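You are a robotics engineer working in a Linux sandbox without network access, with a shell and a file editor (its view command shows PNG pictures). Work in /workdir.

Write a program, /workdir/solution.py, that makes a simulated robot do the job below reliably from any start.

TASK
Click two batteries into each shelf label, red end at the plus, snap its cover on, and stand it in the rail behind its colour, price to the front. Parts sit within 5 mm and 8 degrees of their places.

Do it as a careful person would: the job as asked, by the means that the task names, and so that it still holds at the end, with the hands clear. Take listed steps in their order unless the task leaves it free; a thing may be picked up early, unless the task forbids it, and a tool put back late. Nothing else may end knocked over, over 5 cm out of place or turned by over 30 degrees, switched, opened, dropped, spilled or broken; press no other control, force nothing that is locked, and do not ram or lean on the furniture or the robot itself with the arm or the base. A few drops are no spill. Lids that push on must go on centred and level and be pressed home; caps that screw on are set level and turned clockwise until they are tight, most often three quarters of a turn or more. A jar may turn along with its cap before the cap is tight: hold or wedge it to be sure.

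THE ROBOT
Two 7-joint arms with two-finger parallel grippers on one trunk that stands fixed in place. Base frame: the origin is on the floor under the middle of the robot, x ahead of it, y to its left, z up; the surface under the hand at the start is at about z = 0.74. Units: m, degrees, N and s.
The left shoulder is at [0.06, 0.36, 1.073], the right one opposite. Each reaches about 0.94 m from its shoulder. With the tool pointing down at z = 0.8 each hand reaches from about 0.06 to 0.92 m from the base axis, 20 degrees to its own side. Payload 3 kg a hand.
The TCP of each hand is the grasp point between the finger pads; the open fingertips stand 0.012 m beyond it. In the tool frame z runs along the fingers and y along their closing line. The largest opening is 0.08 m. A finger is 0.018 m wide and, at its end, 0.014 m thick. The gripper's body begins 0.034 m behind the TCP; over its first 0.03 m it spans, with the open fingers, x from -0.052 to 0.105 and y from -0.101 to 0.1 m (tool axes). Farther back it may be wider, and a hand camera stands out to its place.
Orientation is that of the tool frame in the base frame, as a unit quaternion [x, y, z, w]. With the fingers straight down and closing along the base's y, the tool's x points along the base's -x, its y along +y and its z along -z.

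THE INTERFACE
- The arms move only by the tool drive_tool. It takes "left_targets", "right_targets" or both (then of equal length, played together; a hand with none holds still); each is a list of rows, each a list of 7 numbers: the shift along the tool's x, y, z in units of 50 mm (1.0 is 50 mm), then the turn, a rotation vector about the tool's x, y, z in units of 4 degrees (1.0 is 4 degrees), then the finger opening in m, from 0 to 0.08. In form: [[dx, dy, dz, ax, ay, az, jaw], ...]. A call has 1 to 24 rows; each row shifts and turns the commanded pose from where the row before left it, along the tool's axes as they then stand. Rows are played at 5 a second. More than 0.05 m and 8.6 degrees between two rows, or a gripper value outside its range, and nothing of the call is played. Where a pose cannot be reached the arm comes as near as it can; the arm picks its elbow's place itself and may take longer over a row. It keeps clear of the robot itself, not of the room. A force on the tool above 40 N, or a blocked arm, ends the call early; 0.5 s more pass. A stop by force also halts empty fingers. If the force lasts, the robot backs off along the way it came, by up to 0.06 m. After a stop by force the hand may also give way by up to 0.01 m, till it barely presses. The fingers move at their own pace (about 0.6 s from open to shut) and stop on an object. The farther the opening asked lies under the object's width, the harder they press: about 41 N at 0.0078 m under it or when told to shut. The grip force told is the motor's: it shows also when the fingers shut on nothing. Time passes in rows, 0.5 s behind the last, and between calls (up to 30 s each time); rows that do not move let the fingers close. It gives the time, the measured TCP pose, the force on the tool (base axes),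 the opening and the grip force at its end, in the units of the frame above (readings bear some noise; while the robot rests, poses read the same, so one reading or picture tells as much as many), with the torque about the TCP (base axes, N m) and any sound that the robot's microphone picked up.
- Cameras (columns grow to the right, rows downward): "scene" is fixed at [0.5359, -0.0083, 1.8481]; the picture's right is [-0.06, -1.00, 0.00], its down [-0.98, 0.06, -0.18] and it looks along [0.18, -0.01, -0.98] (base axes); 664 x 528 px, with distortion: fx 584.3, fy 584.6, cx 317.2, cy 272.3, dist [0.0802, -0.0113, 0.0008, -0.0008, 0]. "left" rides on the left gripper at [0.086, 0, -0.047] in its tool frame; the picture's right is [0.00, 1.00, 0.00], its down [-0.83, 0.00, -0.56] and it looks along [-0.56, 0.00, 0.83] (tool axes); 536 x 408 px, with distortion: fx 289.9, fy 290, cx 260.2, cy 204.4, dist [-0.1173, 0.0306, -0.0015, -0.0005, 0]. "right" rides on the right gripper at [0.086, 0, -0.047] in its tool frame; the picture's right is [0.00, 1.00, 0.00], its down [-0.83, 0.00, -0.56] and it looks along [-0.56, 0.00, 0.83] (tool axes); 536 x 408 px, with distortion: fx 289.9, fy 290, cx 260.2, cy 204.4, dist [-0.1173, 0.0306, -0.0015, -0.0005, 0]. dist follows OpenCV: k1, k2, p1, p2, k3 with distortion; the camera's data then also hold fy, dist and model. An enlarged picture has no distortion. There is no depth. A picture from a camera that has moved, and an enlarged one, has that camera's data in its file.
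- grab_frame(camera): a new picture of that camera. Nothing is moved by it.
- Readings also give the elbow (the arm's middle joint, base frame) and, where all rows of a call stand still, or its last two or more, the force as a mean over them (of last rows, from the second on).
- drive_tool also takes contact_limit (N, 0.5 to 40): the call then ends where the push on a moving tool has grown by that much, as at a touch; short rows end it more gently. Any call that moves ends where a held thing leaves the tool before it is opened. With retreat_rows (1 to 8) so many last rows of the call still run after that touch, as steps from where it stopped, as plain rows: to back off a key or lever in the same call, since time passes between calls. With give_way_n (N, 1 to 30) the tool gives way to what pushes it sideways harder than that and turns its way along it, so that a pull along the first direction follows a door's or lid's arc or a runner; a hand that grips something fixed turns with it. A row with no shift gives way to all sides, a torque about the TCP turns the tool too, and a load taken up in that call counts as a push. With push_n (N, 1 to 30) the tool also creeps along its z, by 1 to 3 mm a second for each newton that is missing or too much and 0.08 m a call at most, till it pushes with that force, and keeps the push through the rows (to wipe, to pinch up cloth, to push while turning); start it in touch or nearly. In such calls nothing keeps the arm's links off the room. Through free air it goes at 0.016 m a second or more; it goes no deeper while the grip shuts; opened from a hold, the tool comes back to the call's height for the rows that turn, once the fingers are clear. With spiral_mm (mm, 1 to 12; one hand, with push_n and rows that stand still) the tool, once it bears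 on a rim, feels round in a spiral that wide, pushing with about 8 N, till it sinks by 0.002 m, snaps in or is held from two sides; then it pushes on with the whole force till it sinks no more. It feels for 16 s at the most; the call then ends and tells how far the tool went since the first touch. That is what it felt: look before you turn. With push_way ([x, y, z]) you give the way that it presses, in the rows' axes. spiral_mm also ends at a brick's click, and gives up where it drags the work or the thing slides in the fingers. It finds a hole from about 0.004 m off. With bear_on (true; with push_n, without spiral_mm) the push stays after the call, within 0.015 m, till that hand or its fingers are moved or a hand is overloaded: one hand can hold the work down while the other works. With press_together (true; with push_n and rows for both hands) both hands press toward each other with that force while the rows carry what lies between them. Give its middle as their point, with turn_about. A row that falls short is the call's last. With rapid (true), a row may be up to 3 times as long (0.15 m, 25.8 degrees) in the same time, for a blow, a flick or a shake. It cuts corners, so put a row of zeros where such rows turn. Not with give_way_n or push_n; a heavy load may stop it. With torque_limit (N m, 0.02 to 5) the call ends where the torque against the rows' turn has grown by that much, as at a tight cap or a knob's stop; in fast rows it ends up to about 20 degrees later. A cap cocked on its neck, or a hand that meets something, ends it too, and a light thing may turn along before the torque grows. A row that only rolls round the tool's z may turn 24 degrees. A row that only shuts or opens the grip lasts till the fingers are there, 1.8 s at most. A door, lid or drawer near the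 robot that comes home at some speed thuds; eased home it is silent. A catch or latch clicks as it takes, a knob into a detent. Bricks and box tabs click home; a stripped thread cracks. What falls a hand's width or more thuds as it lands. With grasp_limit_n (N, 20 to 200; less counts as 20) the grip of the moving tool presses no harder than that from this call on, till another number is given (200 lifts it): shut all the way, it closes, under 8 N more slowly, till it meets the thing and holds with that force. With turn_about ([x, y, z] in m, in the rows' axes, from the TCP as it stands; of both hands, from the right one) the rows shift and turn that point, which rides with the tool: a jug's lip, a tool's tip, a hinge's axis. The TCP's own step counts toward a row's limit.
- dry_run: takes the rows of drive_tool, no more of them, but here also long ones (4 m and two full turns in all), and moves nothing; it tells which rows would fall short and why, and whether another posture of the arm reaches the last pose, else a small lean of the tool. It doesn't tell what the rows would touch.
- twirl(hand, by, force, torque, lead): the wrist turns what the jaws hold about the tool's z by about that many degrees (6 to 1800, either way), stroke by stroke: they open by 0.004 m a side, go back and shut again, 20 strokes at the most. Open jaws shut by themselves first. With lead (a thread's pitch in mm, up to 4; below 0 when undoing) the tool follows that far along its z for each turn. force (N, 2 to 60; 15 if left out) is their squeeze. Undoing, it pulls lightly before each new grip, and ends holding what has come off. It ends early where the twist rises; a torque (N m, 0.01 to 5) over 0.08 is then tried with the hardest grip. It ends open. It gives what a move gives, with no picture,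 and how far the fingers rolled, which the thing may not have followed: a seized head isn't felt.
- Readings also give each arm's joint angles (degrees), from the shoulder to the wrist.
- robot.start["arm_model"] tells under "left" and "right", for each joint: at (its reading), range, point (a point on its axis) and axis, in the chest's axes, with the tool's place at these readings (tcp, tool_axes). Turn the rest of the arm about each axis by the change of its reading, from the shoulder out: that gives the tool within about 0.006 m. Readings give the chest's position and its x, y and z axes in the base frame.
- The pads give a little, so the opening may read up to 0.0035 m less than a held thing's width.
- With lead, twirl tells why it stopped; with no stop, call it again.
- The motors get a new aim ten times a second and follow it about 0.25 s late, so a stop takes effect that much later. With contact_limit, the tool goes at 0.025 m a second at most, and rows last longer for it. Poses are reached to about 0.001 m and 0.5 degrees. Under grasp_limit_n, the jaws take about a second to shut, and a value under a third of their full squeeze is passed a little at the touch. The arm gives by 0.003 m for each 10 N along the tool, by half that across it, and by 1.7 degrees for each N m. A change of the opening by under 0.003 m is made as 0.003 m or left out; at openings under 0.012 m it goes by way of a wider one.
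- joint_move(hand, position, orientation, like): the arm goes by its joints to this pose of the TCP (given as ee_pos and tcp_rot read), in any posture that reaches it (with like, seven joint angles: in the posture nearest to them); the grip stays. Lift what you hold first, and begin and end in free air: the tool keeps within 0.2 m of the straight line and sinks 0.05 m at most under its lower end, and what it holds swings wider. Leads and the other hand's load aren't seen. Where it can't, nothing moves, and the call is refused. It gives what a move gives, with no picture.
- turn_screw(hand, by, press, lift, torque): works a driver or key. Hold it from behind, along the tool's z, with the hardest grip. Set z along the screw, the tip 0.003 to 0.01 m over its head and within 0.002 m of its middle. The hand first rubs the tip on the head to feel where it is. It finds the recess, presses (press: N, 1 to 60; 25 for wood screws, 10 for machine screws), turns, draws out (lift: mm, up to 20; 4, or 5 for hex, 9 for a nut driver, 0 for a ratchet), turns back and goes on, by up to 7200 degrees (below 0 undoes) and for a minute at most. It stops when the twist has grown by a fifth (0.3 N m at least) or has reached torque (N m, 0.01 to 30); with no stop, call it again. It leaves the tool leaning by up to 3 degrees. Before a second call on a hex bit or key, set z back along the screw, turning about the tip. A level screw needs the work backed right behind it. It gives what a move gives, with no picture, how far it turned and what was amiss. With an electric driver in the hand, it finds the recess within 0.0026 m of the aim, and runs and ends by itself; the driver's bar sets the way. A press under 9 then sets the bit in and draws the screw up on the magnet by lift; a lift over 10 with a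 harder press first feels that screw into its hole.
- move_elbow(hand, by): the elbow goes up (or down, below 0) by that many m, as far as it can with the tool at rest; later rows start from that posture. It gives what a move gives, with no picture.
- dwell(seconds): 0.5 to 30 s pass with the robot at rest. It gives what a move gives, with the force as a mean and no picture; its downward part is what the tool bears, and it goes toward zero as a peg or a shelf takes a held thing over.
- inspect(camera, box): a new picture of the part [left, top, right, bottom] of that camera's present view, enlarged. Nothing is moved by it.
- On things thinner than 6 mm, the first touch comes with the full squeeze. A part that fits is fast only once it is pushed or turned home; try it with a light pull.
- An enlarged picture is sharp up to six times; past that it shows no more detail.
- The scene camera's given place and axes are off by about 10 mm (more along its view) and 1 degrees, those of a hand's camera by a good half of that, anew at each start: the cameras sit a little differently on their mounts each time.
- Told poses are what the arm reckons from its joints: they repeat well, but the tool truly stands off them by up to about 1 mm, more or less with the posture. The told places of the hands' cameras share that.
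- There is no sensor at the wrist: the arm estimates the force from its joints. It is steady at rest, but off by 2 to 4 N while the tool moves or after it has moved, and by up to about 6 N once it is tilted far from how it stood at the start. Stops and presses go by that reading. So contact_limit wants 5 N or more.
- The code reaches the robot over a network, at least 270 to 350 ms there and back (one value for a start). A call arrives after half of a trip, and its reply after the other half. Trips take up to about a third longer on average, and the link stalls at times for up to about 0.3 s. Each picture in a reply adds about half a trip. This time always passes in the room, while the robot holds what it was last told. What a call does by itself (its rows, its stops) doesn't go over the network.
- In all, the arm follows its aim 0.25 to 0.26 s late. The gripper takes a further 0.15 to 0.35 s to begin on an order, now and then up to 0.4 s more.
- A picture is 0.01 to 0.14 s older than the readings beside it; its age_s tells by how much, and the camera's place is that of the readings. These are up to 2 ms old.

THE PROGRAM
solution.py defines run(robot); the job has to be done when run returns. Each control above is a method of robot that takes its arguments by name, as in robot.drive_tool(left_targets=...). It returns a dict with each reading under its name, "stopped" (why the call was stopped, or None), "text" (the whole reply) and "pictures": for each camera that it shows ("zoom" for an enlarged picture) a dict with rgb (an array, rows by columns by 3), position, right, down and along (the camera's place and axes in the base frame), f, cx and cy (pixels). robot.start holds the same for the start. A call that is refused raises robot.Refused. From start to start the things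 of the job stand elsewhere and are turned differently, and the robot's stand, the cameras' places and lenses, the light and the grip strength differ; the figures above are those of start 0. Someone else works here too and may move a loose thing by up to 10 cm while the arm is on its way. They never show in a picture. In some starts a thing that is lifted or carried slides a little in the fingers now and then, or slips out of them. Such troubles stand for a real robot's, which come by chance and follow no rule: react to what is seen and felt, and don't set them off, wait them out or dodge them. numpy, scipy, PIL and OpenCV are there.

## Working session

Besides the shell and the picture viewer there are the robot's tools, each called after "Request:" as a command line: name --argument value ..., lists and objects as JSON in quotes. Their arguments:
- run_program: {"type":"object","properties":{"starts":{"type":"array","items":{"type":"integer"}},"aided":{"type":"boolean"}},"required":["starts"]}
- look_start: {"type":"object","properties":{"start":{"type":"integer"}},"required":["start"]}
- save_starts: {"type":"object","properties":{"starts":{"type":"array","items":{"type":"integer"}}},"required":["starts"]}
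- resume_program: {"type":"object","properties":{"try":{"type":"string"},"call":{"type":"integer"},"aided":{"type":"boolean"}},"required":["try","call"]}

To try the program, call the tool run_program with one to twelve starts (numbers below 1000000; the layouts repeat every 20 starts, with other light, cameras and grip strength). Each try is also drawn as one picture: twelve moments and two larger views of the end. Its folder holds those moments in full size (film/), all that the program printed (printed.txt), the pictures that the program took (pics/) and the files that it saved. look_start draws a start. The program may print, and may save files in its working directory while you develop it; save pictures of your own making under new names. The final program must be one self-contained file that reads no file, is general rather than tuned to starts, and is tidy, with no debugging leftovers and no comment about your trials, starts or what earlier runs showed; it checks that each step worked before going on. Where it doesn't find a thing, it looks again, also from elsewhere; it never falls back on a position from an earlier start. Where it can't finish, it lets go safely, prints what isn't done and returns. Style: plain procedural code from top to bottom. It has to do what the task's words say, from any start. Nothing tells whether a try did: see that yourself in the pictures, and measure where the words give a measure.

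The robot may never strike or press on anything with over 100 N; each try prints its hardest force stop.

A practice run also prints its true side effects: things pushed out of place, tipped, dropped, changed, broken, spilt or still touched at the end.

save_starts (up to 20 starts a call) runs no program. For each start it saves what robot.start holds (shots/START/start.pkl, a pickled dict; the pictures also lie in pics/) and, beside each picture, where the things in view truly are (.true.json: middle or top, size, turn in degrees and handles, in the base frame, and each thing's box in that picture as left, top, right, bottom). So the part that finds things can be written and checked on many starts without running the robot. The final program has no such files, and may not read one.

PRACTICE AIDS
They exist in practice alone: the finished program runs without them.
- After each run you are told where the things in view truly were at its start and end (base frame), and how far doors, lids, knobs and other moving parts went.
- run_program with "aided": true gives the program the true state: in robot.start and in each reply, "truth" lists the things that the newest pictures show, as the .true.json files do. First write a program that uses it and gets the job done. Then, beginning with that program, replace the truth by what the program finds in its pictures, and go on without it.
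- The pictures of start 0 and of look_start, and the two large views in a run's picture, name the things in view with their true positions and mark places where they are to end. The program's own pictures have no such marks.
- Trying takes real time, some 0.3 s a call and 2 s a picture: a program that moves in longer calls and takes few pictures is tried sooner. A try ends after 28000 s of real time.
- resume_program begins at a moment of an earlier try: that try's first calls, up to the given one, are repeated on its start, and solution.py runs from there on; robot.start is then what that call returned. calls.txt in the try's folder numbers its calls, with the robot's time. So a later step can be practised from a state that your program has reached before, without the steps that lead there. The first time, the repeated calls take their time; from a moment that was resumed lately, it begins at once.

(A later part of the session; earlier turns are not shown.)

Request:
run_program --starts '[1063,1064,1065,1066,1067,1068,1069,1070,1071,1072]'

```text
start 1063: the program ran to its end; ended at 843 s after 424 calls; force stops 0; side effects: none; picture: runs/074_start1063/film.png
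truly, at the start (base frame, m): shelf label middle [0.586, -0.21, 0.755], turned 90.0 degrees; shelf label middle [0.586, 0.01, 0.755], turned 90.0 degrees; shelf label middle [0.596, -0.083, 0.755], turned 24.0 degrees; battery middle [0.713, 0.26, 0.761], turned -90.0 degrees; battery middle [0.713, 0.16, 0.761], turned 90.0 degrees; battery cover middle [0.723, -0.36, 0.755], turned -90.0 degrees; battery middle [0.633, 0.26, 0.761], turned 90.0 degrees; battery middle [0.633, 0.16, 0.761], turned -90.0 degrees; battery cover middle [0.636, -0.411, 0.755], turned 113.0 degrees; battery middle [0.553, 0.26, 0.761], turned -90.0 degrees; battery middle [0.553, 0.16, 0.761], turned 90.0 degrees; battery cover middle [0.543, -0.36, 0.755], turned -90.0 degrees; green kit board middle [0.633, -0.1, 0.749], turned -90.0 degrees; label rail middle [0.728, -0.1, 0.761], turned -90.0 degrees; shelf label leaflet middle [0.97, -0.032, 0.873], turned -87.0 degrees
truly, at the end (base frame, m): shelf label middle [0.733, -0.005, 0.798], turned 90.0 degrees; shelf label middle [0.733, -0.1, 0.798], turned 90.0 degrees; shelf label middle [0.733, -0.195, 0.798], turned 90.0 degrees; battery middle [0.739, -0.005, 0.795], turned 90.0 degrees; battery middle [0.74, -0.005, 0.816], turned 90.0 degrees; battery cover middle [0.741, -0.005, 0.806], turned -90.0 degrees; battery middle [0.739, -0.195, 0.795], turned 90.0 degrees; battery middle [0.74, -0.195, 0.816], turned 90.0 degrees; battery cover middle [0.742, -0.195, 0.806], turned 90.0 degrees; battery middle [0.739, -0.1, 0.795], turned 90.0 degrees; battery middle [0.74, -0.1, 0.816], turned 90.0 degrees; battery cover middle [0.742, -0.1, 0.806], turned -90.0 degrees

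start 1064: the program ran to its end; ended at 898 s after 472 calls; force stops 0; side effects: none; picture: runs/074_start1064/film.png
truly, at the start (base frame, m): shelf label middle [0.536, -0.26, 0.755], turned 90.0 degrees; shelf label middle [0.538, -0.016, 0.755], turned -140.0 degrees; shelf label middle [0.537, -0.128, 0.755], turned -92.0 degrees; battery middle [0.663, 0.21, 0.761], turned -90.0 degrees; battery middle [0.663, 0.11, 0.761], turned 90.0 degrees; battery cover middle [0.666, -0.438, 0.755], turned -69.0 degrees; battery middle [0.583, 0.21, 0.761], turned 90.0 degrees; battery middle [0.583, 0.11, 0.761], turned -90.0 degrees; battery cover middle [0.575, -0.503, 0.755], turned 61.0 degrees; battery middle [0.503, 0.21, 0.761], turned -90.0 degrees; battery middle [0.503, 0.11, 0.761], turned 90.0 degrees; battery cover middle [0.493, -0.41, 0.755], turned -90.0 degrees; green kit board middle [0.583, -0.15, 0.749], turned -90.0 degrees; label rail middle [0.678, -0.15, 0.761], turned -90.0 degrees
truly, at the end (base frame, m): shelf label middle [0.683, -0.055, 0.798], turned 90.0 degrees; shelf label middle [0.683, -0.15, 0.798], turned 90.0 degrees; shelf label middle [0.683, -0.245, 0.798], turned 90.0 degrees; battery cover middle [0.691, -0.055, 0.806], turned -90.0 degrees; battery cover middle [0.691, -0.245, 0.806], turned -90.0 degrees; battery cover middle [0.691, -0.15, 0.805], turned -90.0 degrees; green kit board middle [0.583, -0.15, 0.749], turned -90.0 degrees; label rail middle [0.678, -0.15, 0.761], turned -90.0 degrees
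Looking again: the cover has slipped out of the right hand.
Looking again: the pink label has slipped out of the left hand.

start 1065: the program ran to its end; ended at 925 s after 487 calls; force stops 0; side effects: none; picture: runs/074_start1065/film.png
truly, at the start (base frame, m): shelf label middle [0.586, -0.26, 0.755], turned 90.0 degrees; shelf label middle [0.596, -0.054, 0.755], turned -2.0 degrees; shelf label middle [0.586, -0.15, 0.755], turned 90.0 degrees; battery middle [0.713, 0.21, 0.761], turned -90.0 degrees; battery middle [0.713, 0.11, 0.761], turned 90.0 degrees; battery cover middle [0.732, -0.427, 0.755], turned 31.0 degrees; battery middle [0.633, 0.21, 0.761], turned 90.0 degrees; battery middle [0.633, 0.11, 0.761], turned -90.0 degrees; battery cover middle [0.634, -0.453, 0.755], turned 15.0 degrees; battery middle [0.553, 0.21, 0.761], turned -90.0 degrees; battery middle [0.553, 0.11, 0.761], turned 90.0 degrees; battery cover middle [0.543, -0.41, 0.755], turned -90.0 degrees; green kit board middle [0.633, -0.15, 0.749], turned -90.0 degrees; label rail middle [0.728, -0.15, 0.761], turned -90.0 degrees; shelf label leaflet middle [0.962, -0.116, 0.873], turned -100.0 degrees
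truly, at the end (base frame, m): shelf label middle [0.733, -0.055, 0.798], turned 90.0 degrees; shelf label middle [0.733, -0.15, 0.798], turned 90.0 degrees; shelf label middle [0.733, -0.245, 0.798], turned 90.0 degrees; battery middle [0.739, -0.055, 0.795], turned 90.0 degrees; battery middle [0.74, -0.055, 0.816], turned 90.0 degrees; battery cover middle [0.741, -0.055, 0.806], turned -90.0 degrees; battery cover middle [0.741, -0.245, 0.806], turned -90.0 degrees; battery cover middle [0.741, -0.15, 0.805], turned -90.0 degrees; green kit board middle [0.633, -0.15, 0.749], turned -90.0 degrees
Looking again: the battery has slipped out of the left hand.
Looking again: the cover has slipped out of the right hand.

start 1066: the program ran to its end; ended at 1113 s after 555 calls; force stops 0; side effects: none; picture: runs/074_start1066/film.png
truly, at the start (base frame, m): shelf label middle [0.573, -0.234, 0.755], turned 67.0 degrees; shelf label middle [0.594, -0.009, 0.755], turned 65.0 degrees; shelf label middle [0.586, -0.15, 0.755], turned 90.0 degrees; battery middle [0.713, 0.21, 0.761], turned -90.0 degrees; battery middle [0.713, 0.11, 0.761], turned 90.0 degrees; battery cover middle [0.73, -0.434, 0.755], turned 8.0 degrees; battery middle [0.633, 0.21, 0.761], turned 90.0 degrees; battery middle [0.633, 0.11, 0.761], turned -90.0 degrees; battery cover middle [0.639, -0.547, 0.755], turned -61.0 degrees; battery middle [0.553, 0.21, 0.761], turned -90.0 degrees; battery middle [0.553, 0.11, 0.761], turned 90.0 degrees; battery cover middle [0.557, -0.42, 0.755], turned -114.0 degrees; green kit board middle [0.633, -0.15, 0.749], turned -90.0 degrees; label rail middle [0.728, -0.15, 0.761], turned -90.0 degrees; shelf label leaflet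 middle [0.965, -0.187, 0.873], turned -95.0 degrees
truly, at the end (base frame, m): shelf label middle [0.733, -0.054, 0.798], turned 90.0 degrees; shelf label middle [0.733, -0.149, 0.798], turned 90.0 degrees; shelf label middle [0.733, -0.245, 0.798], turned 90.0 degrees; battery middle [0.739, -0.054, 0.795], turned 90.0 degrees; battery middle [0.74, -0.054, 0.816], turned 90.0 degrees; battery cover middle [0.741, -0.245, 0.805], turned -90.0 degrees; battery middle [0.739, -0.245, 0.795], turned 90.0 degrees; battery middle [0.74, -0.245, 0.816], turned 90.0 degrees; battery cover middle [0.741, -0.054, 0.806], turned -90.0 degrees; battery cover middle [0.741, -0.149, 0.806], turned 90.0 degrees; green kit board middle [0.633, -0.15, 0.749], turned -90.0 degrees
Looking again: the pink label has moved between two pictures.
Looking again: the yellow label has slipped out of the right hand.
Looking again: the battery has slipped out of the left hand.

start 1067: the program ran to its end; ended at 992 s after 512 calls; force stops 0; side effects: none; picture: runs/074_start1067/film.png
truly, at the start (base frame, m): shelf label middle [0.536, -0.26, 0.755], turned 90.0 degrees; shelf label middle [0.536, -0.04, 0.755], turned 90.0 degrees; shelf label middle [0.539, -0.126, 0.755], turned 84.0 degrees; battery middle [0.663, 0.21, 0.761], turned -90.0 degrees; battery middle [0.663, 0.11, 0.761], turned 90.0 degrees; battery cover middle [0.689, -0.444, 0.755], turned 21.0 degrees; battery middle [0.583, 0.21, 0.761], turned 90.0 degrees; battery middle [0.583, 0.11, 0.761], turned -90.0 degrees; battery cover middle [0.583, -0.51, 0.755], turned -90.0 degrees; battery middle [0.503, 0.21, 0.761], turned -90.0 degrees; battery middle [0.503, 0.11,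 0.761], turned 90.0 degrees; battery cover middle [0.476, -0.425, 0.755], turned -166.0 degrees; green kit board middle [0.583, -0.15, 0.749], turned -90.0 degrees; label rail middle [0.678, -0.15, 0.761], turned -90.0 degrees; shelf label leaflet middle [0.93, -0.194, 0.873], turned -82.0 degrees
truly, at the end (base frame, m): shelf label middle [0.683, -0.054, 0.798], turned 90.0 degrees; shelf label middle [0.683, -0.149, 0.798], turned 90.0 degrees; shelf label middle [0.683, -0.244, 0.798], turned 90.0 degrees; battery middle [0.689, -0.054, 0.795], turned 90.0 degrees; battery middle [0.69, -0.054, 0.816], turned 90.0 degrees; battery cover middle [0.691, -0.054, 0.806], turned -90.0 degrees; battery cover middle [0.691, -0.244, 0.806], turned -90.0 degrees; battery cover middle [0.691, -0.149, 0.805], turned 90.0 degrees; green kit board middle [0.583, -0.15, 0.749], turned -90.0 degrees; label rail middle [0.678, -0.15, 0.761], turned -90.0 degrees
Looking again: the cover has slipped out of the right hand.
Looking again: the teal label has slipped out of the right hand.

start 1068: the program ran to its end; ended at 812 s after 422 calls; force stops 0; side effects: none; picture: runs/074_start1068/film.png
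truly, at the start (base frame, m): shelf label middle [0.487, -0.182, 0.755], turned -87.0 degrees; shelf label middle [0.505, 0.046, 0.755], turned -20.0 degrees; shelf label middle [0.486, -0.1, 0.755], turned 90.0 degrees; battery middle [0.613, 0.26, 0.761], turned -90.0 degrees; battery middle [0.613, 0.16, 0.761], turned 90.0 degrees; battery cover middle [0.605, -0.351, 0.755], turned -13.0 degrees; battery middle [0.533, 0.26, 0.761], turned 90.0 degrees; battery middle [0.533, 0.16, 0.761], turned -90.0 degrees; battery cover middle [0.523, -0.511, 0.755], turned 32.0 degrees; battery middle [0.453, 0.26, 0.761], turned -90.0 degrees; battery middle [0.453, 0.16, 0.761], turned 90.0 degrees; battery cover middle [0.443, -0.36, 0.755], turned -90.0 degrees; label rail middle [0.628, -0.1, 0.761], turned -90.0 degrees; green kit board middle [0.533, -0.1, 0.749], turned -90.0 degrees; shelf label leaflet middle [0.856, -0.01, 0.873], turned -81.0 degrees
truly, at the end (base frame, m): shelf label middle [0.633, -0.004, 0.798], turned 90.0 degrees; shelf label middle [0.633, -0.099, 0.798], turned 90.0 degrees; shelf label middle [0.633, -0.195, 0.798], turned 90.0 degrees; battery middle [0.639, -0.004, 0.795], turned 90.0 degrees; battery middle [0.64, -0.004, 0.816], turned 90.0 degrees; battery cover middle [0.641, -0.195, 0.806], turned -90.0 degrees; battery middle [0.639, -0.195, 0.795], turned 90.0 degrees; battery middle [0.639, -0.099, 0.795], turned 90.0 degrees; battery cover middle [0.641, -0.004, 0.806], turned -90.0 degrees; battery middle [0.64, -0.195, 0.816], turned 90.0 degrees; battery middle [0.64, -0.099, 0.816], turned 90.0 degrees; battery cover middle [0.642, -0.099, 0.805], turned -90.0 degrees; green kit board middle [0.533, -0.1, 0.749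], turned -90.0 degrees; security tag middle [0.448, -0.79, 0.75], turned -110.0 degrees

start 1069: the program ran to its end; ended at 781 s after 425 calls; force stops 0; side effects: none; picture: runs/074_start1069/film.png
truly, at the start (base frame, m): shelf label middle [0.636, -0.31, 0.755], turned 90.0 degrees; shelf label middle [0.643, -0.07, 0.755], turned -57.0 degrees; shelf label middle [0.659, -0.207, 0.755], turned -163.0 degrees; battery middle [0.763, 0.16, 0.761], turned -90.0 degrees; battery middle [0.763, 0.06, 0.761], turned 90.0 degrees; battery cover middle [0.761, -0.489, 0.755], turned -24.0 degrees; battery middle [0.683, 0.16, 0.761], turned 90.0 degrees; battery middle [0.683, 0.06, 0.761], turned -90.0 degrees; battery cover middle [0.682, -0.608, 0.755], turned -88.0 degrees; battery middle [0.603, 0.16, 0.761], turned -90.0 degrees; battery middle [0.603, 0.06, 0.761], turned 90.0 degrees; battery cover middle [0.609, -0.467, 0.755], turned -95.0 degrees; green kit board middle [0.683, -0.2, 0.749], turned -90.0 degrees; label rail middle [0.778, -0.2, 0.761], turned -90.0 degrees; shelf label leaflet middle [0.998, -0.205, 0.873], turned -97.0 degrees
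truly, at the end (base frame, m): shelf label middle [0.783, -0.104, 0.798], turned 90.0 degrees; shelf label middle [0.783, -0.199, 0.798], turned 90.0 degrees; shelf label middle [0.783, -0.295, 0.798], turned 90.0 degrees; battery middle [0.79, -0.104, 0.816], turned 90.0 degrees; battery middle [0.789, -0.104, 0.795], turned 90.0 degrees; battery cover middle [0.792, -0.295, 0.805], turned -90.0 degrees; battery middle [0.789, -0.295, 0.795], turned 90.0 degrees; battery middle [0.79, -0.295, 0.816], turned 90.0 degrees; battery cover middle [0.791, -0.104, 0.805], turned -90.0 degrees; battery middle [0.789, -0.199, 0.795], turned 90.0 degrees; battery middle [0.79, -0.199, 0.816], turned 90.0 degrees; battery cover middle [0.791, -0.199, 0.806], turned -90.0 degrees; green kit board middle [0.683, -0.2, 0.749], turned -90.0 degrees

start 1070: the program ran to its end; ended at 1025 s after 522 calls; force stops 0; side effects: none; picture: runs/074_start1070/film.png
truly, at the start (base frame, m): shelf label middle [0.586, -0.21, 0.755], turned 90.0 degrees; shelf label middle [0.575, -0.015, 0.755], turned -79.0 degrees; shelf label middle [0.586, -0.1, 0.755], turned 90.0 degrees; battery middle [0.713, 0.26, 0.761], turned -90.0 degrees; battery middle [0.713, 0.16, 0.761], turned 90.0 degrees; battery cover middle [0.723, -0.36, 0.755], turned -90.0 degrees; battery middle [0.633, 0.26, 0.761], turned 90.0 degrees; battery middle [0.633, 0.16, 0.761], turned -90.0 degrees; battery cover middle [0.62, -0.4, 0.755], turned 178.0 degrees; battery middle [0.553, 0.26, 0.761], turned -90.0 degrees; battery middle [0.553, 0.16, 0.761], turned 90.0 degrees; battery cover middle [0.543, -0.36, 0.755], turned -90.0 degrees; green kit board middle [0.633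, -0.1, 0.749], turned -90.0 degrees; label rail middle [0.728, -0.1, 0.761], turned -90.0 degrees; shelf label leaflet middle [0.959, -0.177, 0.873], turned -89.0 degrees
truly, at the end (base frame, m): shelf label middle [0.733, -0.005, 0.798], turned 90.0 degrees; shelf label middle [0.734, -0.1, 0.798], turned 90.0 degrees; shelf label middle [0.734, -0.195, 0.798], turned 90.0 degrees; battery middle [0.739, -0.005, 0.795], turned 90.0 degrees; battery middle [0.74, -0.005, 0.816], turned 90.0 degrees; battery cover middle [0.742, -0.005, 0.806], turned -90.0 degrees; battery middle [0.739, -0.195, 0.795], turned 90.0 degrees; battery cover middle [0.742, -0.195, 0.806], turned 90.0 degrees; battery cover middle [0.742, -0.1, 0.806], turned -90.0 degrees; security tag middle [0.548, -0.79, 0.75], turned -110.0 degrees
Looking again: the yellow label has slipped out of the left hand.
Looking again: the yellow label has slipped out of the left hand.

start 1071: the program ran to its end; ended at 962 s after 492 calls; force stops 0; side effects: none; picture: runs/074_start1071/film.png
truly, at the start (base frame, m): shelf label middle [0.586, -0.36, 0.755], turned 90.0 degrees; shelf label middle [0.589, -0.162, 0.755], turned 167.0 degrees; shelf label middle [0.601, -0.251, 0.755], turned 86.0 degrees; battery middle [0.713, 0.11, 0.761], turned -90.0 degrees; battery middle [0.713, 0.01, 0.761], turned 90.0 degrees; battery cover middle [0.723, -0.51, 0.755], turned -90.0 degrees; battery middle [0.633, 0.11, 0.761], turned 90.0 degrees; battery middle [0.633, 0.01, 0.761], turned -90.0 degrees; battery cover middle [0.641, -0.586, 0.755], turned -131.0 degrees; battery middle [0.553, 0.11, 0.761], turned -90.0 degrees; battery middle [0.553, 0.01, 0.761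], turned 90.0 degrees; battery cover middle [0.543, -0.51, 0.755], turned -90.0 degrees; green kit board middle [0.633, -0.25, 0.749], turned -90.0 degrees; label rail middle [0.728, -0.25, 0.761], turned -90.0 degrees
truly, at the end (base frame, m): shelf label middle [0.733, -0.154, 0.798], turned 90.0 degrees; shelf label middle [0.733, -0.25, 0.798], turned 90.0 degrees; shelf label middle [0.733, -0.344, 0.798], turned 90.0 degrees; battery cover middle [0.741, -0.154, 0.806], turned -90.0 degrees; battery cover middle [0.741, -0.344, 0.806], turned 90.0 degrees; battery cover middle [0.741, -0.25, 0.806], turned -90.0 degrees; green kit board middle [0.633, -0.25, 0.749], turned -90.0 degrees; label rail middle [0.728, -0.25, 0.761], turned -90.0 degrees
Looking again: the battery has slipped out of the left hand.
Looking again: the pink label has slipped out of the left hand.

start 1072: the program ran to its end; ended at 810 s after 423 calls; force stops 0; side effects: none; picture: runs/074_start1072/film.png
truly, at the start (base frame, m): shelf label middle [0.686, -0.26, 0.755], turned 90.0 degrees; shelf label middle [0.676, -0.011, 0.755], turned 119.0 degrees; shelf label middle [0.688, -0.145, 0.755], turned 63.0 degrees; battery middle [0.813, 0.21, 0.761], turned -90.0 degrees; battery middle [0.813, 0.11, 0.761], turned 90.0 degrees; battery cover middle [0.823, -0.41, 0.755], turned -90.0 degrees; battery middle [0.733, 0.21, 0.761], turned 90.0 degrees; battery middle [0.733, 0.11, 0.761], turned -90.0 degrees; battery cover middle [0.742, -0.451, 0.755], turned 3.0 degrees; battery middle [0.653, 0.21, 0.761], turned -90.0 degrees; battery middle [0.653, 0.11, 0.761], turned 90.0 degrees; battery cover middle [0.643, -0.41, 0.755], turned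 -90.0 degrees; green kit board middle [0.733, -0.15, 0.749], turned -90.0 degrees; label rail middle [0.828, -0.15, 0.761], turned -90.0 degrees
truly, at the end (base frame, m): shelf label middle [0.833, -0.055, 0.798], turned 90.0 degrees; shelf label middle [0.833, -0.151, 0.798], turned 90.0 degrees; shelf label middle [0.833, -0.245, 0.798], turned 90.0 degrees; battery middle [0.84, -0.055, 0.816], turned 90.0 degrees; battery middle [0.839, -0.055, 0.795], turned 90.0 degrees; battery cover middle [0.841, -0.055, 0.806], turned -90.0 degrees; battery middle [0.839, -0.245, 0.795], turned 90.0 degrees; battery middle [0.84, -0.245, 0.816], turned 90.0 degrees; battery cover middle [0.841, -0.245, 0.806], turned -90.0 degrees; battery middle [0.839, -0.151, 0.795], turned 90.0 degrees; battery middle [0.84, -0.151, 0.816], turned 90.0 degrees; battery cover middle [0.841, -0.151, 0.806], turned -90.0 degrees
```

```bash
cd /workdir; md5sum solution.py dev/final_074.py; cd dev; python3 t66.py 074 m1.png 1063 1064 1065 1066 1067; python3 t66.py 074 m2.png 1068 1069 1070 1071 1072; ls -la /workdir/m1.png /workdir/m2.png; cat t66.py
```

```text
66f135aa40932a99c47f0eed0faffd94  solution.py
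66f135aa40932a99c47f0eed0faffd94  dev/final_074.py
-rw-r--r-- 1 agent agent 1211613 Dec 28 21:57 /workdir/m1.png
-rw-r--r-- 1 agent agent 1253153 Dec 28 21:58 /workdir/m2.png
exec(open('lib2.py').read())
def tile(im,text,w=200,h=160):
    k=min(w/im.shape[1],h/im.shape[0]); im=cv2.resize(im,None,fx=k,fy=k,interpolation=cv2.INTER_AREA)
    im=(255*(im/255)**0.75).astype(np.uint8); out=np.zeros((h,w,3),np.uint8); out[:im.shape[0],:im.shape[1]]=im
    cv2.putText(out,text,(3,12),0,0.4,(0,255,255),1,cv2.LINE_AA); return out
run=sys.argv[1]; ims=[]
for s in sys.argv[3:]:
    fs=sorted(glob.glob('/workdir/runs/%s_start%s/pics/*_zoom.png'%(run,s)),key=lambda f:int(f.split('/')[-1].split('_')[0])); last={}
    for f in fs:
        im=cv2.imread(f); rgb=cv2.GaussianBlur(im[:,:,::-1].astype(np.float32),(0,0),1); t=tone_maps(rgb*white_balance(im[:,:,::-1].copy()))
        n,lab,st,c=cv2.connectedComponentsWithStats(cv2.morphologyEx((t[...,4]>0.5).astype(np.uint8),cv2.MORPH_OPEN,np.ones((5,5))))
        big=sorted([k for k in range(1,n) if st[k,4]>900],key=lambda k:-st[k,4])[:2]
        if len(big)==2 and norm(c[big[0]]-c[big[1]])<2.2*np.sqrt(st[big[0],4]) and st[big[1],4]>0.5*st[big[0],4]:
            m=c[big].mean(0); r=int(2.6*np.sqrt(st[big[0],4])); x0,y0=max(0,int(m[0])-r),max(0,int(m[1])-r)
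            col=t[y0:y0+2*r,x0:x0+2*r,:3].mean((0,1))
            if col.max()>0.08: last[col.argmax()]=(im[y0:y0+2*r,x0:x0+2*r],f.split('/')[-1][:3])
    ims+=[tile(last[k][0],s+' '+last[k][1]) if k in last else np.zeros((160,200,3),np.uint8) for k in range(3)]
    ims+=[tile(cv2.rotate(cv2.imread(f),cv2.ROTATE_180),s) for f in fs[-3:]]
grid(ims,6,'/workdir/'+sys.argv[2])
```

View /workdir/m1.png

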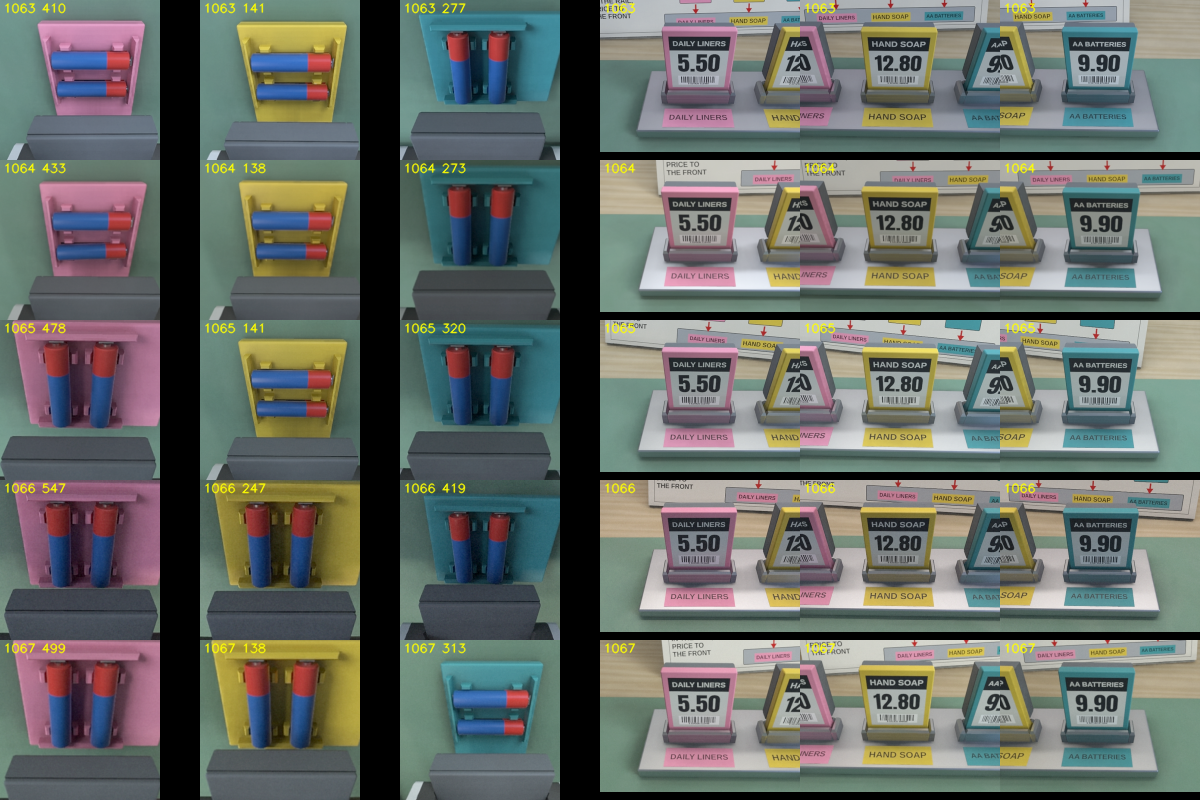

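View /workdir/m2.png

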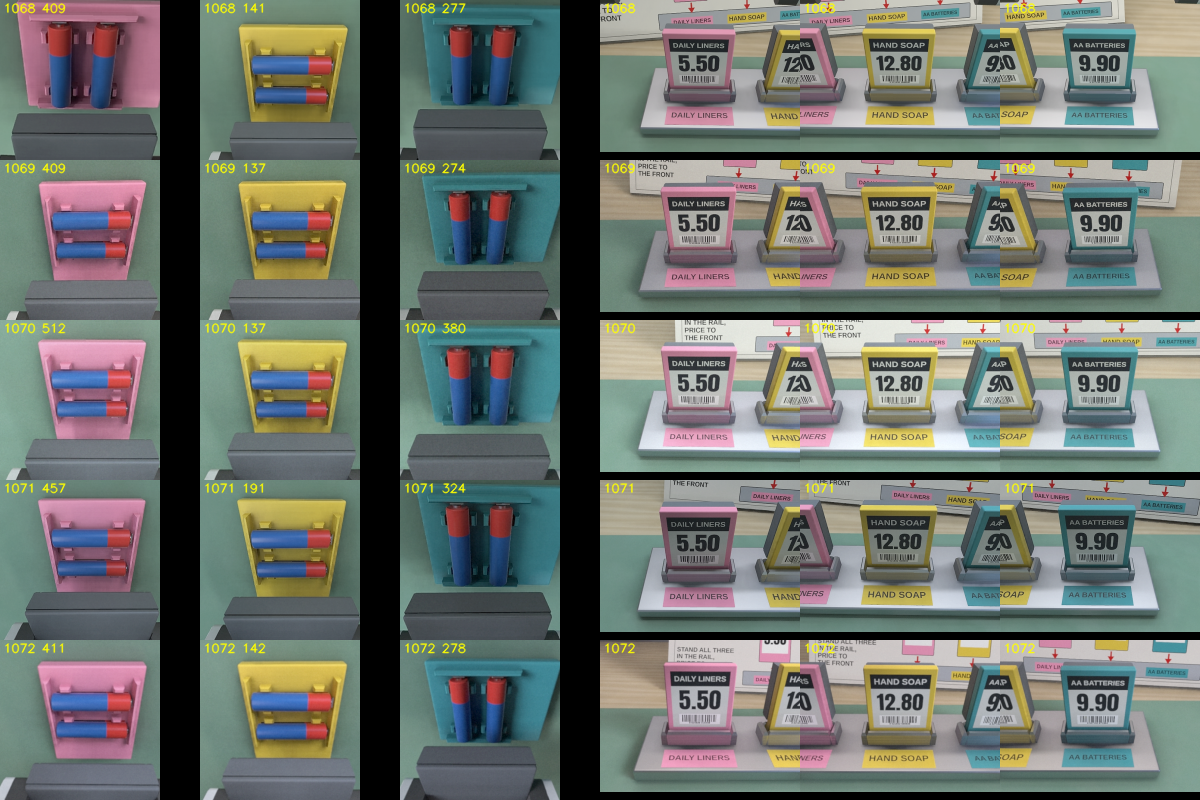

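Request:
run_program --starts '[1073,1074,1075,1076,1077,1078,1079,1080,1081,1082]'

```text
start 1073: the program ran to its end; ended at 811 s after 423 calls; force stops 0; side effects: none; picture: runs/075_start1073/film.png
truly, at the start (base frame, m): shelf label middle [0.536, -0.21, 0.755], turned 90.0 degrees; shelf label middle [0.536, 0.01, 0.755], turned 90.0 degrees; shelf label middle [0.536, -0.1, 0.755], turned 90.0 degrees; battery middle [0.663, 0.26, 0.761], turned -90.0 degrees; battery middle [0.663, 0.16, 0.761], turned 90.0 degrees; battery cover middle [0.673, -0.36, 0.755], turned -90.0 degrees; battery middle [0.583, 0.26, 0.761], turned 90.0 degrees; battery middle [0.583, 0.16, 0.761], turned -90.0 degrees; battery cover middle [0.567, -0.467, 0.755], turned -173.0 degrees; battery middle [0.503, 0.26, 0.761], turned -90.0 degrees; battery middle [0.503, 0.16, 0.761], turned 90.0 degrees; battery cover middle [0.493, -0.36, 0.755], turned -90.0 degrees; green kit board middle [0.583, -0.1, 0.749], turned -90.0 degrees; label rail middle [0.678, -0.1, 0.761], turned -90.0 degrees; shelf label leaflet middle [0.921, -0.101, 0.873], turned -100.0 degrees
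truly, at the end (base frame, m): shelf label middle [0.682, -0.005, 0.798], turned 90.0 degrees; shelf label middle [0.683, -0.1, 0.798], turned 90.0 degrees; shelf label middle [0.683, -0.195, 0.798], turned 90.0 degrees; battery middle [0.688, -0.005, 0.795], turned 90.0 degrees; battery middle [0.688, -0.005, 0.816], turned 90.0 degrees; battery cover middle [0.69, -0.005, 0.806], turned -90.0 degrees; battery middle [0.689, -0.195, 0.795], turned 90.0 degrees; battery middle [0.689, -0.1, 0.795], turned 90.0 degrees; battery cover middle [0.691, -0.195, 0.806], turned 90.0 degrees; battery middle [0.69, -0.195, 0.816], turned 90.0 degrees; battery middle [0.69, -0.1, 0.816], turned 90.0 degrees; battery cover middle [0.691, -0.1, 0.806], turned -90.0 degrees; security tag middle [0.498, -0.79, 0.75], turned -110.0 degrees; green kit board middle [0.583, -0.1, 0.749], turned -90.0 degrees

start 1074: the program ran to its end; ended at 1178 s after 589 calls; force stops 0; side effects: none; picture: runs/075_start1074/film.png
truly, at the start (base frame, m): shelf label middle [0.534, -0.173, 0.755], turned -103.0 degrees; shelf label middle [0.533, 0.096, 0.755], turned -169.0 degrees; shelf label middle [0.524, -0.03, 0.755], turned -10.0 degrees; battery middle [0.663, 0.31, 0.761], turned -90.0 degrees; battery middle [0.663, 0.21, 0.761], turned 90.0 degrees; battery cover middle [0.673, -0.31, 0.755], turned -90.0 degrees; battery middle [0.583, 0.31, 0.761], turned 90.0 degrees; battery middle [0.583, 0.21, 0.761], turned -90.0 degrees; battery cover middle [0.584, -0.436, 0.755], turned 18.0 degrees; battery middle [0.503, 0.31, 0.761], turned -90.0 degrees; battery middle [0.503, 0.21, 0.761], turned 90.0 degrees; battery cover middle [0.493, -0.31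, 0.755], turned -90.0 degrees; green kit board middle [0.583, -0.05, 0.749], turned -90.0 degrees; label rail middle [0.678, -0.05, 0.761], turned -90.0 degrees
truly, at the end (base frame, m): shelf label middle [0.683, 0.045, 0.798], turned 90.0 degrees; shelf label middle [0.683, -0.05, 0.798], turned 90.0 degrees; shelf label middle [0.683, -0.145, 0.798], turned 90.0 degrees; battery middle [0.69, 0.045, 0.816], turned 90.0 degrees; battery cover middle [0.691, 0.045, 0.805], turned -90.0 degrees; battery cover middle [0.691, -0.145, 0.806], turned -90.0 degrees; battery middle [0.689, 0.045, 0.795], turned 90.0 degrees; battery cover middle [0.691, -0.05, 0.806], turned -90.0 degrees; security tag middle [0.498, -0.74, 0.75], turned -110.0 degrees
Looking again: the battery has slipped out of the left hand.
Looking again: the battery has slipped out of the left hand.
Looking again: the battery is not where it was.

start 1075: the program ran to its end; ended at 943 s after 494 calls; force stops 0; side effects: none; picture: runs/075_start1075/film.png
truly, at the start (base frame, m): shelf label middle [0.686, -0.21, 0.755], turned 90.0 degrees; shelf label middle [0.681, -0.004, 0.755], turned -92.0 degrees; shelf label middle [0.705, -0.103, 0.755], turned 140.0 degrees; battery middle [0.813, 0.26, 0.761], turned -90.0 degrees; battery middle [0.813, 0.16, 0.761], turned 90.0 degrees; battery cover middle [0.823, -0.36, 0.755], turned -90.0 degrees; battery middle [0.733, 0.26, 0.761], turned 90.0 degrees; battery middle [0.733, 0.16, 0.761], turned -90.0 degrees; battery cover middle [0.723, -0.396, 0.755], turned -9.0 degrees; battery middle [0.653, 0.26, 0.761], turned -90.0 degrees; battery middle [0.653, 0.16, 0.761], turned 90.0 degrees; battery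 cover middle [0.643, -0.36, 0.755], turned -90.0 degrees; green kit board middle [0.733, -0.1, 0.749], turned -90.0 degrees; label rail middle [0.828, -0.1, 0.761], turned -90.0 degrees
truly, at the end (base frame, m): shelf label middle [0.834, -0.005, 0.798], turned 90.0 degrees; shelf label middle [0.833, -0.1, 0.798], turned 90.0 degrees; shelf label middle [0.833, -0.195, 0.798], turned 90.0 degrees; battery middle [0.84, -0.005, 0.816], turned 90.0 degrees; battery cover middle [0.842, -0.005, 0.805], turned -90.0 degrees; battery cover middle [0.842, -0.195, 0.805], turned -90.0 degrees; battery middle [0.839, -0.005, 0.795], turned 90.0 degrees; battery cover middle [0.842, -0.1, 0.806], turned -90.0 degrees
Looking again: the battery has slipped out of the left hand.
Looking again: a part is not in sight.

start 1076: the program ran to its end; ended at 997 s after 510 calls; force stops 0; side effects: none; picture: runs/075_start1076/film.png
truly, at the start (base frame, m): shelf label middle [0.581, -0.269, 0.755], turned -94.0 degrees; shelf label middle [0.58, -0.013, 0.755], turned -6.0 degrees; shelf label middle [0.586, -0.15, 0.755], turned 90.0 degrees; battery middle [0.713, 0.21, 0.761], turned -90.0 degrees; battery middle [0.713, 0.11, 0.761], turned 90.0 degrees; battery cover middle [0.723, -0.41, 0.755], turned -90.0 degrees; battery middle [0.633, 0.21, 0.761], turned 90.0 degrees; battery middle [0.633, 0.11, 0.761], turned -90.0 degrees; battery cover middle [0.642, -0.447, 0.755], turned 146.0 degrees; battery middle [0.553, 0.21, 0.761], turned -90.0 degrees; battery middle [0.553, 0.11, 0.761], turned 90.0 degrees; battery cover middle [0.543, -0.41, 0.755], turned -90.0 degrees; green kit board middle [0.633, -0.15, 0.749], turned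 -90.0 degrees; label rail middle [0.728, -0.15, 0.761], turned -90.0 degrees
truly, at the end (base frame, m): shelf label middle [0.733, -0.055, 0.798], turned 90.0 degrees; shelf label middle [0.733, -0.149, 0.798], turned 90.0 degrees; shelf label middle [0.733, -0.244, 0.798], turned 90.0 degrees; battery middle [0.739, -0.055, 0.795], turned 90.0 degrees; battery middle [0.74, -0.055, 0.816], turned 90.0 degrees; battery cover middle [0.741, -0.055, 0.806], turned -90.0 degrees; battery cover middle [0.741, -0.244, 0.806], turned 90.0 degrees; battery cover middle [0.741, -0.149, 0.806], turned -90.0 degrees; green kit board middle [0.633, -0.15, 0.749], turned -90.0 degrees
Looking again: the yellow label is not where it was.
Looking again: the pink label has slipped out of the right hand.

start 1077: the program ran to its end; ended at 1306 s after 645 calls; force stops 0; side effects: none; picture: runs/075_start1077/film.png
truly, at the start (base frame, m): shelf label middle [0.536, -0.36, 0.755], turned 90.0 degrees; shelf label middle [0.545, -0.109, 0.755], turned 46.0 degrees; shelf label middle [0.549, -0.241, 0.755], turned 2.0 degrees; battery middle [0.663, 0.11, 0.761], turned -90.0 degrees; battery middle [0.663, 0.01, 0.761], turned 90.0 degrees; battery cover middle [0.673, -0.51, 0.755], turned -90.0 degrees; battery middle [0.583, 0.11, 0.761], turned 90.0 degrees; battery middle [0.583, 0.01, 0.761], turned -90.0 degrees; battery cover middle [0.583, -0.61, 0.755], turned -90.0 degrees; battery middle [0.503, 0.11, 0.761], turned -90.0 degrees; battery middle [0.503, 0.01, 0.761], turned 90.0 degrees; battery cover middle [0.493, -0.51, 0.755], turned -90.0 degrees; green kit board middle [0.583, -0.25, 0.749], turned -90.0 degrees; label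 rail middle [0.678, -0.25, 0.761], turned -90.0 degrees
truly, at the end (base frame, m): shelf label middle [0.683, -0.155, 0.798], turned 90.0 degrees; shelf label middle [0.683, -0.249, 0.798], turned 90.0 degrees; shelf label middle [0.683, -0.345, 0.798], turned 90.0 degrees; battery middle [0.689, -0.155, 0.795], turned 90.0 degrees; battery middle [0.69, -0.155, 0.816], turned 90.0 degrees; battery cover middle [0.692, -0.345, 0.806], turned -90.0 degrees; battery cover middle [0.691, -0.155, 0.806], turned -90.0 degrees; battery cover middle [0.691, -0.249, 0.806], turned -90.0 degrees; green kit board middle [0.583, -0.25, 0.749], turned -90.0 degrees; label rail middle [0.678, -0.25, 0.761], turned -90.0 degrees
Looking again: the pink label is not where it was.
Looking again: the battery has slipped out of the left hand.
Looking again: the battery has slipped out of the left hand.
Looking again: the teal label has slipped out of the right hand.

start 1078: the program ran to its end; ended at 1085 s after 515 calls; force stops 0; side effects: none; picture: runs/075_start1078/film.png
truly, at the start (base frame, m): shelf label middle [0.576, -0.287, 0.755], turned 61.0 degrees; shelf label middle [0.586, -0.09, 0.755], turned 90.0 degrees; shelf label middle [0.586, -0.2, 0.755], turned 90.0 degrees; battery middle [0.713, 0.16, 0.761], turned -90.0 degrees; battery middle [0.713, 0.06, 0.761], turned 90.0 degrees; battery cover middle [0.723, -0.46, 0.755], turned -90.0 degrees; battery middle [0.633, 0.16, 0.761], turned 90.0 degrees; battery middle [0.633, 0.06, 0.761], turned -90.0 degrees; battery cover middle [0.64, -0.509, 0.755], turned -16.0 degrees; battery middle [0.553, 0.16, 0.761], turned -90.0 degrees; battery middle [0.553, 0.06, 0.761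], turned 90.0 degrees; battery cover middle [0.543, -0.46, 0.755], turned -90.0 degrees; green kit board middle [0.633, -0.2, 0.749], turned -90.0 degrees; label rail middle [0.728, -0.2, 0.761], turned -90.0 degrees
truly, at the end (base frame, m): shelf label middle [0.73, -0.106, 0.798], turned 90.0 degrees; shelf label middle [0.731, -0.2, 0.798], turned 90.0 degrees; shelf label middle [0.731, -0.296, 0.798], turned 90.0 degrees; battery middle [0.736, -0.106, 0.795], turned 90.0 degrees; battery middle [0.737, -0.106, 0.816], turned 90.0 degrees; battery cover middle [0.738, -0.106, 0.806], turned -90.0 degrees; battery cover middle [0.739, -0.296, 0.806], turned -90.0 degrees; battery cover middle [0.739, -0.2, 0.805], turned -90.0 degrees; green kit board middle [0.633, -0.2, 0.749], turned -90.0 degrees; label rail middle [0.725, -0.2, 0.761], turned -90.0 degrees
Looking again: the cover is not where it was.
Looking again: the cover has slipped out of the right hand.

start 1079: the program ran to its end; ended at 936 s after 478 calls; force stops 0; side effects: none; picture: runs/075_start1079/film.png
truly, at the start (base frame, m): shelf label middle [0.686, -0.26, 0.755], turned 90.0 degrees; shelf label middle [0.7, -0.066, 0.755], turned -178.0 degrees; shelf label middle [0.686, -0.15, 0.755], turned 90.0 degrees; battery middle [0.813, 0.21, 0.761], turned -90.0 degrees; battery middle [0.813, 0.11, 0.761], turned 90.0 degrees; battery cover middle [0.823, -0.41, 0.755], turned -90.0 degrees; battery middle [0.733, 0.21, 0.761], turned 90.0 degrees; battery middle [0.733, 0.11, 0.761], turned -90.0 degrees; battery cover middle [0.743, -0.539, 0.755], turned -104.0 degrees; battery middle [0.653, 0.21, 0.761], turned -90.0 degrees; battery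 middle [0.653, 0.11, 0.761], turned 90.0 degrees; battery cover middle [0.643, -0.41, 0.755], turned -90.0 degrees; green kit board middle [0.733, -0.15, 0.749], turned -90.0 degrees; label rail middle [0.828, -0.15, 0.761], turned -90.0 degrees
truly, at the end (base frame, m): shelf label middle [0.833, -0.055, 0.798], turned 90.0 degrees; shelf label middle [0.833, -0.15, 0.798], turned 90.0 degrees; shelf label middle [0.833, -0.244, 0.798], turned 90.0 degrees; battery middle [0.84, -0.055, 0.816], turned 90.0 degrees; battery middle [0.839, -0.055, 0.795], turned 90.0 degrees; battery cover middle [0.841, -0.055, 0.806], turned -90.0 degrees; battery middle [0.84, -0.244, 0.816], turned 90.0 degrees; battery cover middle [0.841, -0.244, 0.806], turned -90.0 degrees; battery cover middle [0.841, -0.15, 0.806], turned -90.0 degrees
Looking again: the teal label is not where it was.
Looking again: the teal label has slipped out of the right hand.

start 1080: the program ran to its end; ended at 780 s after 419 calls; force stops 0; side effects: none; picture: runs/075_start1080/film.png
truly, at the start (base frame, m): shelf label middle [0.699, -0.201, 0.755], turned 154.0 degrees; shelf label middle [0.7, 0.026, 0.755], turned 81.0 degrees; shelf label middle [0.686, -0.1, 0.755], turned 90.0 degrees; battery middle [0.813, 0.26, 0.761], turned -90.0 degrees; battery middle [0.813, 0.16, 0.761], turned 90.0 degrees; battery cover middle [0.826, -0.377, 0.755], turned 46.0 degrees; battery middle [0.733, 0.26, 0.761], turned 90.0 degrees; battery middle [0.733, 0.16, 0.761], turned -90.0 degrees; battery cover middle [0.733, -0.46, 0.755], turned -90.0 degrees; battery middle [0.653, 0.26, 0.761], turned -90.0 degrees; battery middle [0.653, 0.16, 0.761], turned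 90.0 degrees; battery cover middle [0.643, -0.36, 0.755], turned -90.0 degrees; green kit board middle [0.733, -0.1, 0.749], turned -90.0 degrees; label rail middle [0.828, -0.1, 0.761], turned -90.0 degrees
truly, at the end (base frame, m): shelf label middle [0.833, -0.005, 0.798], turned 90.0 degrees; shelf label middle [0.833, -0.1, 0.798], turned 90.0 degrees; shelf label middle [0.833, -0.195, 0.798], turned 90.0 degrees; battery middle [0.84, -0.005, 0.816], turned 90.0 degrees; battery middle [0.839, -0.005, 0.795], turned 90.0 degrees; battery cover middle [0.841, -0.005, 0.806], turned 90.0 degrees; battery middle [0.839, -0.195, 0.795], turned 90.0 degrees; battery middle [0.839, -0.1, 0.795], turned 90.0 degrees; battery cover middle [0.841, -0.195, 0.805], turned -90.0 degrees; battery middle [0.84, -0.195, 0.816], turned 90.0 degrees; battery middle [0.84, -0.101, 0.816], turned 90.0 degrees; battery cover middle [0.841, -0.101, 0.806], turned -90.0 degrees

start 1081: the program ran to its end; ended at 895 s after 469 calls; force stops 0; side effects: none; picture: runs/075_start1081/film.png
truly, at the start (base frame, m): shelf label middle [0.586, -0.26, 0.755], turned 90.0 degrees; shelf label middle [0.586, -0.04, 0.755], turned 90.0 degrees; shelf label middle [0.586, -0.15, 0.755], turned 90.0 degrees; battery middle [0.713, 0.21, 0.761], turned -90.0 degrees; battery middle [0.713, 0.11, 0.761], turned 90.0 degrees; battery cover middle [0.723, -0.41, 0.755], turned -90.0 degrees; battery middle [0.633, 0.21, 0.761], turned 90.0 degrees; battery middle [0.633, 0.11, 0.761], turned -90.0 degrees; battery cover middle [0.635, -0.545, 0.755], turned 105.0 degrees; battery middle [0.553, 0.21, 0.761], turned -90.0 degrees; battery middle [0.553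, 0.11, 0.761], turned 90.0 degrees; battery cover middle [0.543, -0.41, 0.755], turned -90.0 degrees; green kit board middle [0.633, -0.15, 0.749], turned -90.0 degrees; label rail middle [0.728, -0.15, 0.761], turned -90.0 degrees
truly, at the end (base frame, m): shelf label middle [0.734, -0.054, 0.798], turned 90.0 degrees; shelf label middle [0.734, -0.15, 0.798], turned 90.0 degrees; shelf label middle [0.734, -0.246, 0.798], turned 90.0 degrees; battery middle [0.739, -0.054, 0.795], turned 90.0 degrees; battery middle [0.74, -0.054, 0.816], turned 90.0 degrees; battery cover middle [0.742, -0.246, 0.806], turned -90.0 degrees; battery middle [0.739, -0.246, 0.795], turned 90.0 degrees; battery middle [0.739, -0.15, 0.795], turned 90.0 degrees; battery cover middle [0.742, -0.054, 0.806], turned 90.0 degrees; battery middle [0.74, -0.246, 0.816], turned 90.0 degrees; battery middle [0.74, -0.15, 0.816], turned 90.0 degrees; battery cover middle [0.742, -0.15, 0.806], turned -90.0 degrees; green kit board middle [0.633, -0.15, 0.749], turned -90.0 degrees
Looking again: the yellow label is not where it was.

start 1082: the program ran to its end; ended at 1086 s after 552 calls; force stops 0; side effects: none; picture: runs/075_start1082/film.png
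truly, at the start (base frame, m): shelf label middle [0.678, -0.164, 0.755], turned 157.0 degrees; shelf label middle [0.686, 0.06, 0.755], turned 90.0 degrees; shelf label middle [0.686, -0.05, 0.755], turned 90.0 degrees; battery middle [0.813, 0.31, 0.761], turned -90.0 degrees; battery middle [0.813, 0.21, 0.761], turned 90.0 degrees; battery cover middle [0.823, -0.31, 0.755], turned -90.0 degrees; battery middle [0.733, 0.31, 0.761], turned 90.0 degrees; battery middle [0.733, 0.21, 0.761], turned -90.0 degrees; battery cover middle [0.728, -0.355, 0.755], turned 54.0 degrees; battery middle [0.653, 0.31, 0.761], turned -90.0 degrees; battery middle [0.653, 0.21, 0.761], turned 90.0 degrees; battery cover middle [0.643, -0.31, 0.755], turned -90.0 degrees; green kit board middle [0.733, -0.05, 0.749], turned -90.0 degrees
truly, at the end (base frame, m): shelf label middle [0.833, 0.045, 0.798], turned 90.0 degrees; shelf label middle [0.833, -0.05, 0.798], turned 90.0 degrees; shelf label middle [0.833, -0.146, 0.798], turned 90.0 degrees; battery cover middle [0.841, 0.045, 0.806], turned -90.0 degrees; battery cover middle [0.841, -0.146, 0.806], turned -90.0 degrees; battery cover middle [0.841, -0.05, 0.806], turned -90.0 degrees
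Looking again: the battery has slipped out of the left hand.
Looking again: the pink label has slipped out of the right hand.
Looking again: the pink label has slipped out of the left hand.
```

```bash
cd /workdir/dev; python3 t66.py 075 m1.png 1073 1074 1075 1076 1077; python3 t66.py 075 m2.png 1078 1079 1080 1081 1082; cd /workdir; for d in runs/074_* runs/075_*; do echo "== $d: $(grep -ci 'thud' $d/calls.txt) thud"; cat $d/printed.txt; done; md5sum solution.py
```

```text
== runs/074_start1063: 0 thud
== runs/074_start1064: 0 thud
Looking again: the cover has slipped out of the right hand.
Looking again: the pink label has slipped out of the left hand.
== runs/074_start1065: 0 thud
Looking again: the battery has slipped out of the left hand.
Looking again: the cover has slipped out of the right hand.
== runs/074_start1066: 0 thud
Looking again: the pink label has moved between two pictures.
Looking again: the yellow label has slipped out of the right hand.
Looking again: the battery has slipped out of the left hand.
== runs/074_start1067: 0 thud
Looking again: the cover has slipped out of the right hand.
Looking again: the teal label has slipped out of the right hand.
== runs/074_start1068: 0 thud
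== runs/074_start1069: 0 thud
== runs/074_start1070: 0 thud
Looking again: the yellow label has slipped out of the left hand.
Looking again: the yellow label has slipped out of the left hand.
== runs/074_start1071: 0 thud
Looking again: the battery has slipped out of the left hand.
Looking again: the pink label has slipped out of the left hand.
== runs/074_start1072: 0 thud
== runs/075_start1073: 0 thud
== runs/075_start1074: 0 thud
Looking again: the battery has slipped out of the left hand.
Looking again: the battery has slipped out of the left hand.
Looking again: the battery is not where it was.
== runs/075_start1075: 0 thud
Looking again: the battery has slipped out of the left hand.
Looking again: a part is not in sight.
== runs/075_start1076: 0 thud
Looking again: the yellow label is not where it was.
Looking again: the pink label has slipped out of the right hand.
== runs/075_start1077: 0 thud
Looking again: the pink label is not where it was.
Looking again: the battery has slipped out of the left hand.
Looking again: the battery has slipped out of the left hand.
Looking again: the teal label has slipped out of the right hand.
== runs/075_start1078: 0 thud
Looking again: the cover is not where it was.
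Looking again: the cover has slipped out of the right hand.
== runs/075_start1079: 0 thud
Looking again: the teal label is not where it was.
Looking again: the teal label has slipped out of the right hand.
== runs/075_start1080: 0 thud
== runs/075_start1081: 0 thud
Looking again: the yellow label is not where it was.
== runs/075_start1082: 0 thud
Looking again: the battery has slipped out of the left hand.
Looking again: the pink label has slipped out of the right hand.
Looking again: the pink label has slipped out of the left hand.
66f135aa40932a99c47f0eed0faffd94  solution.py
```

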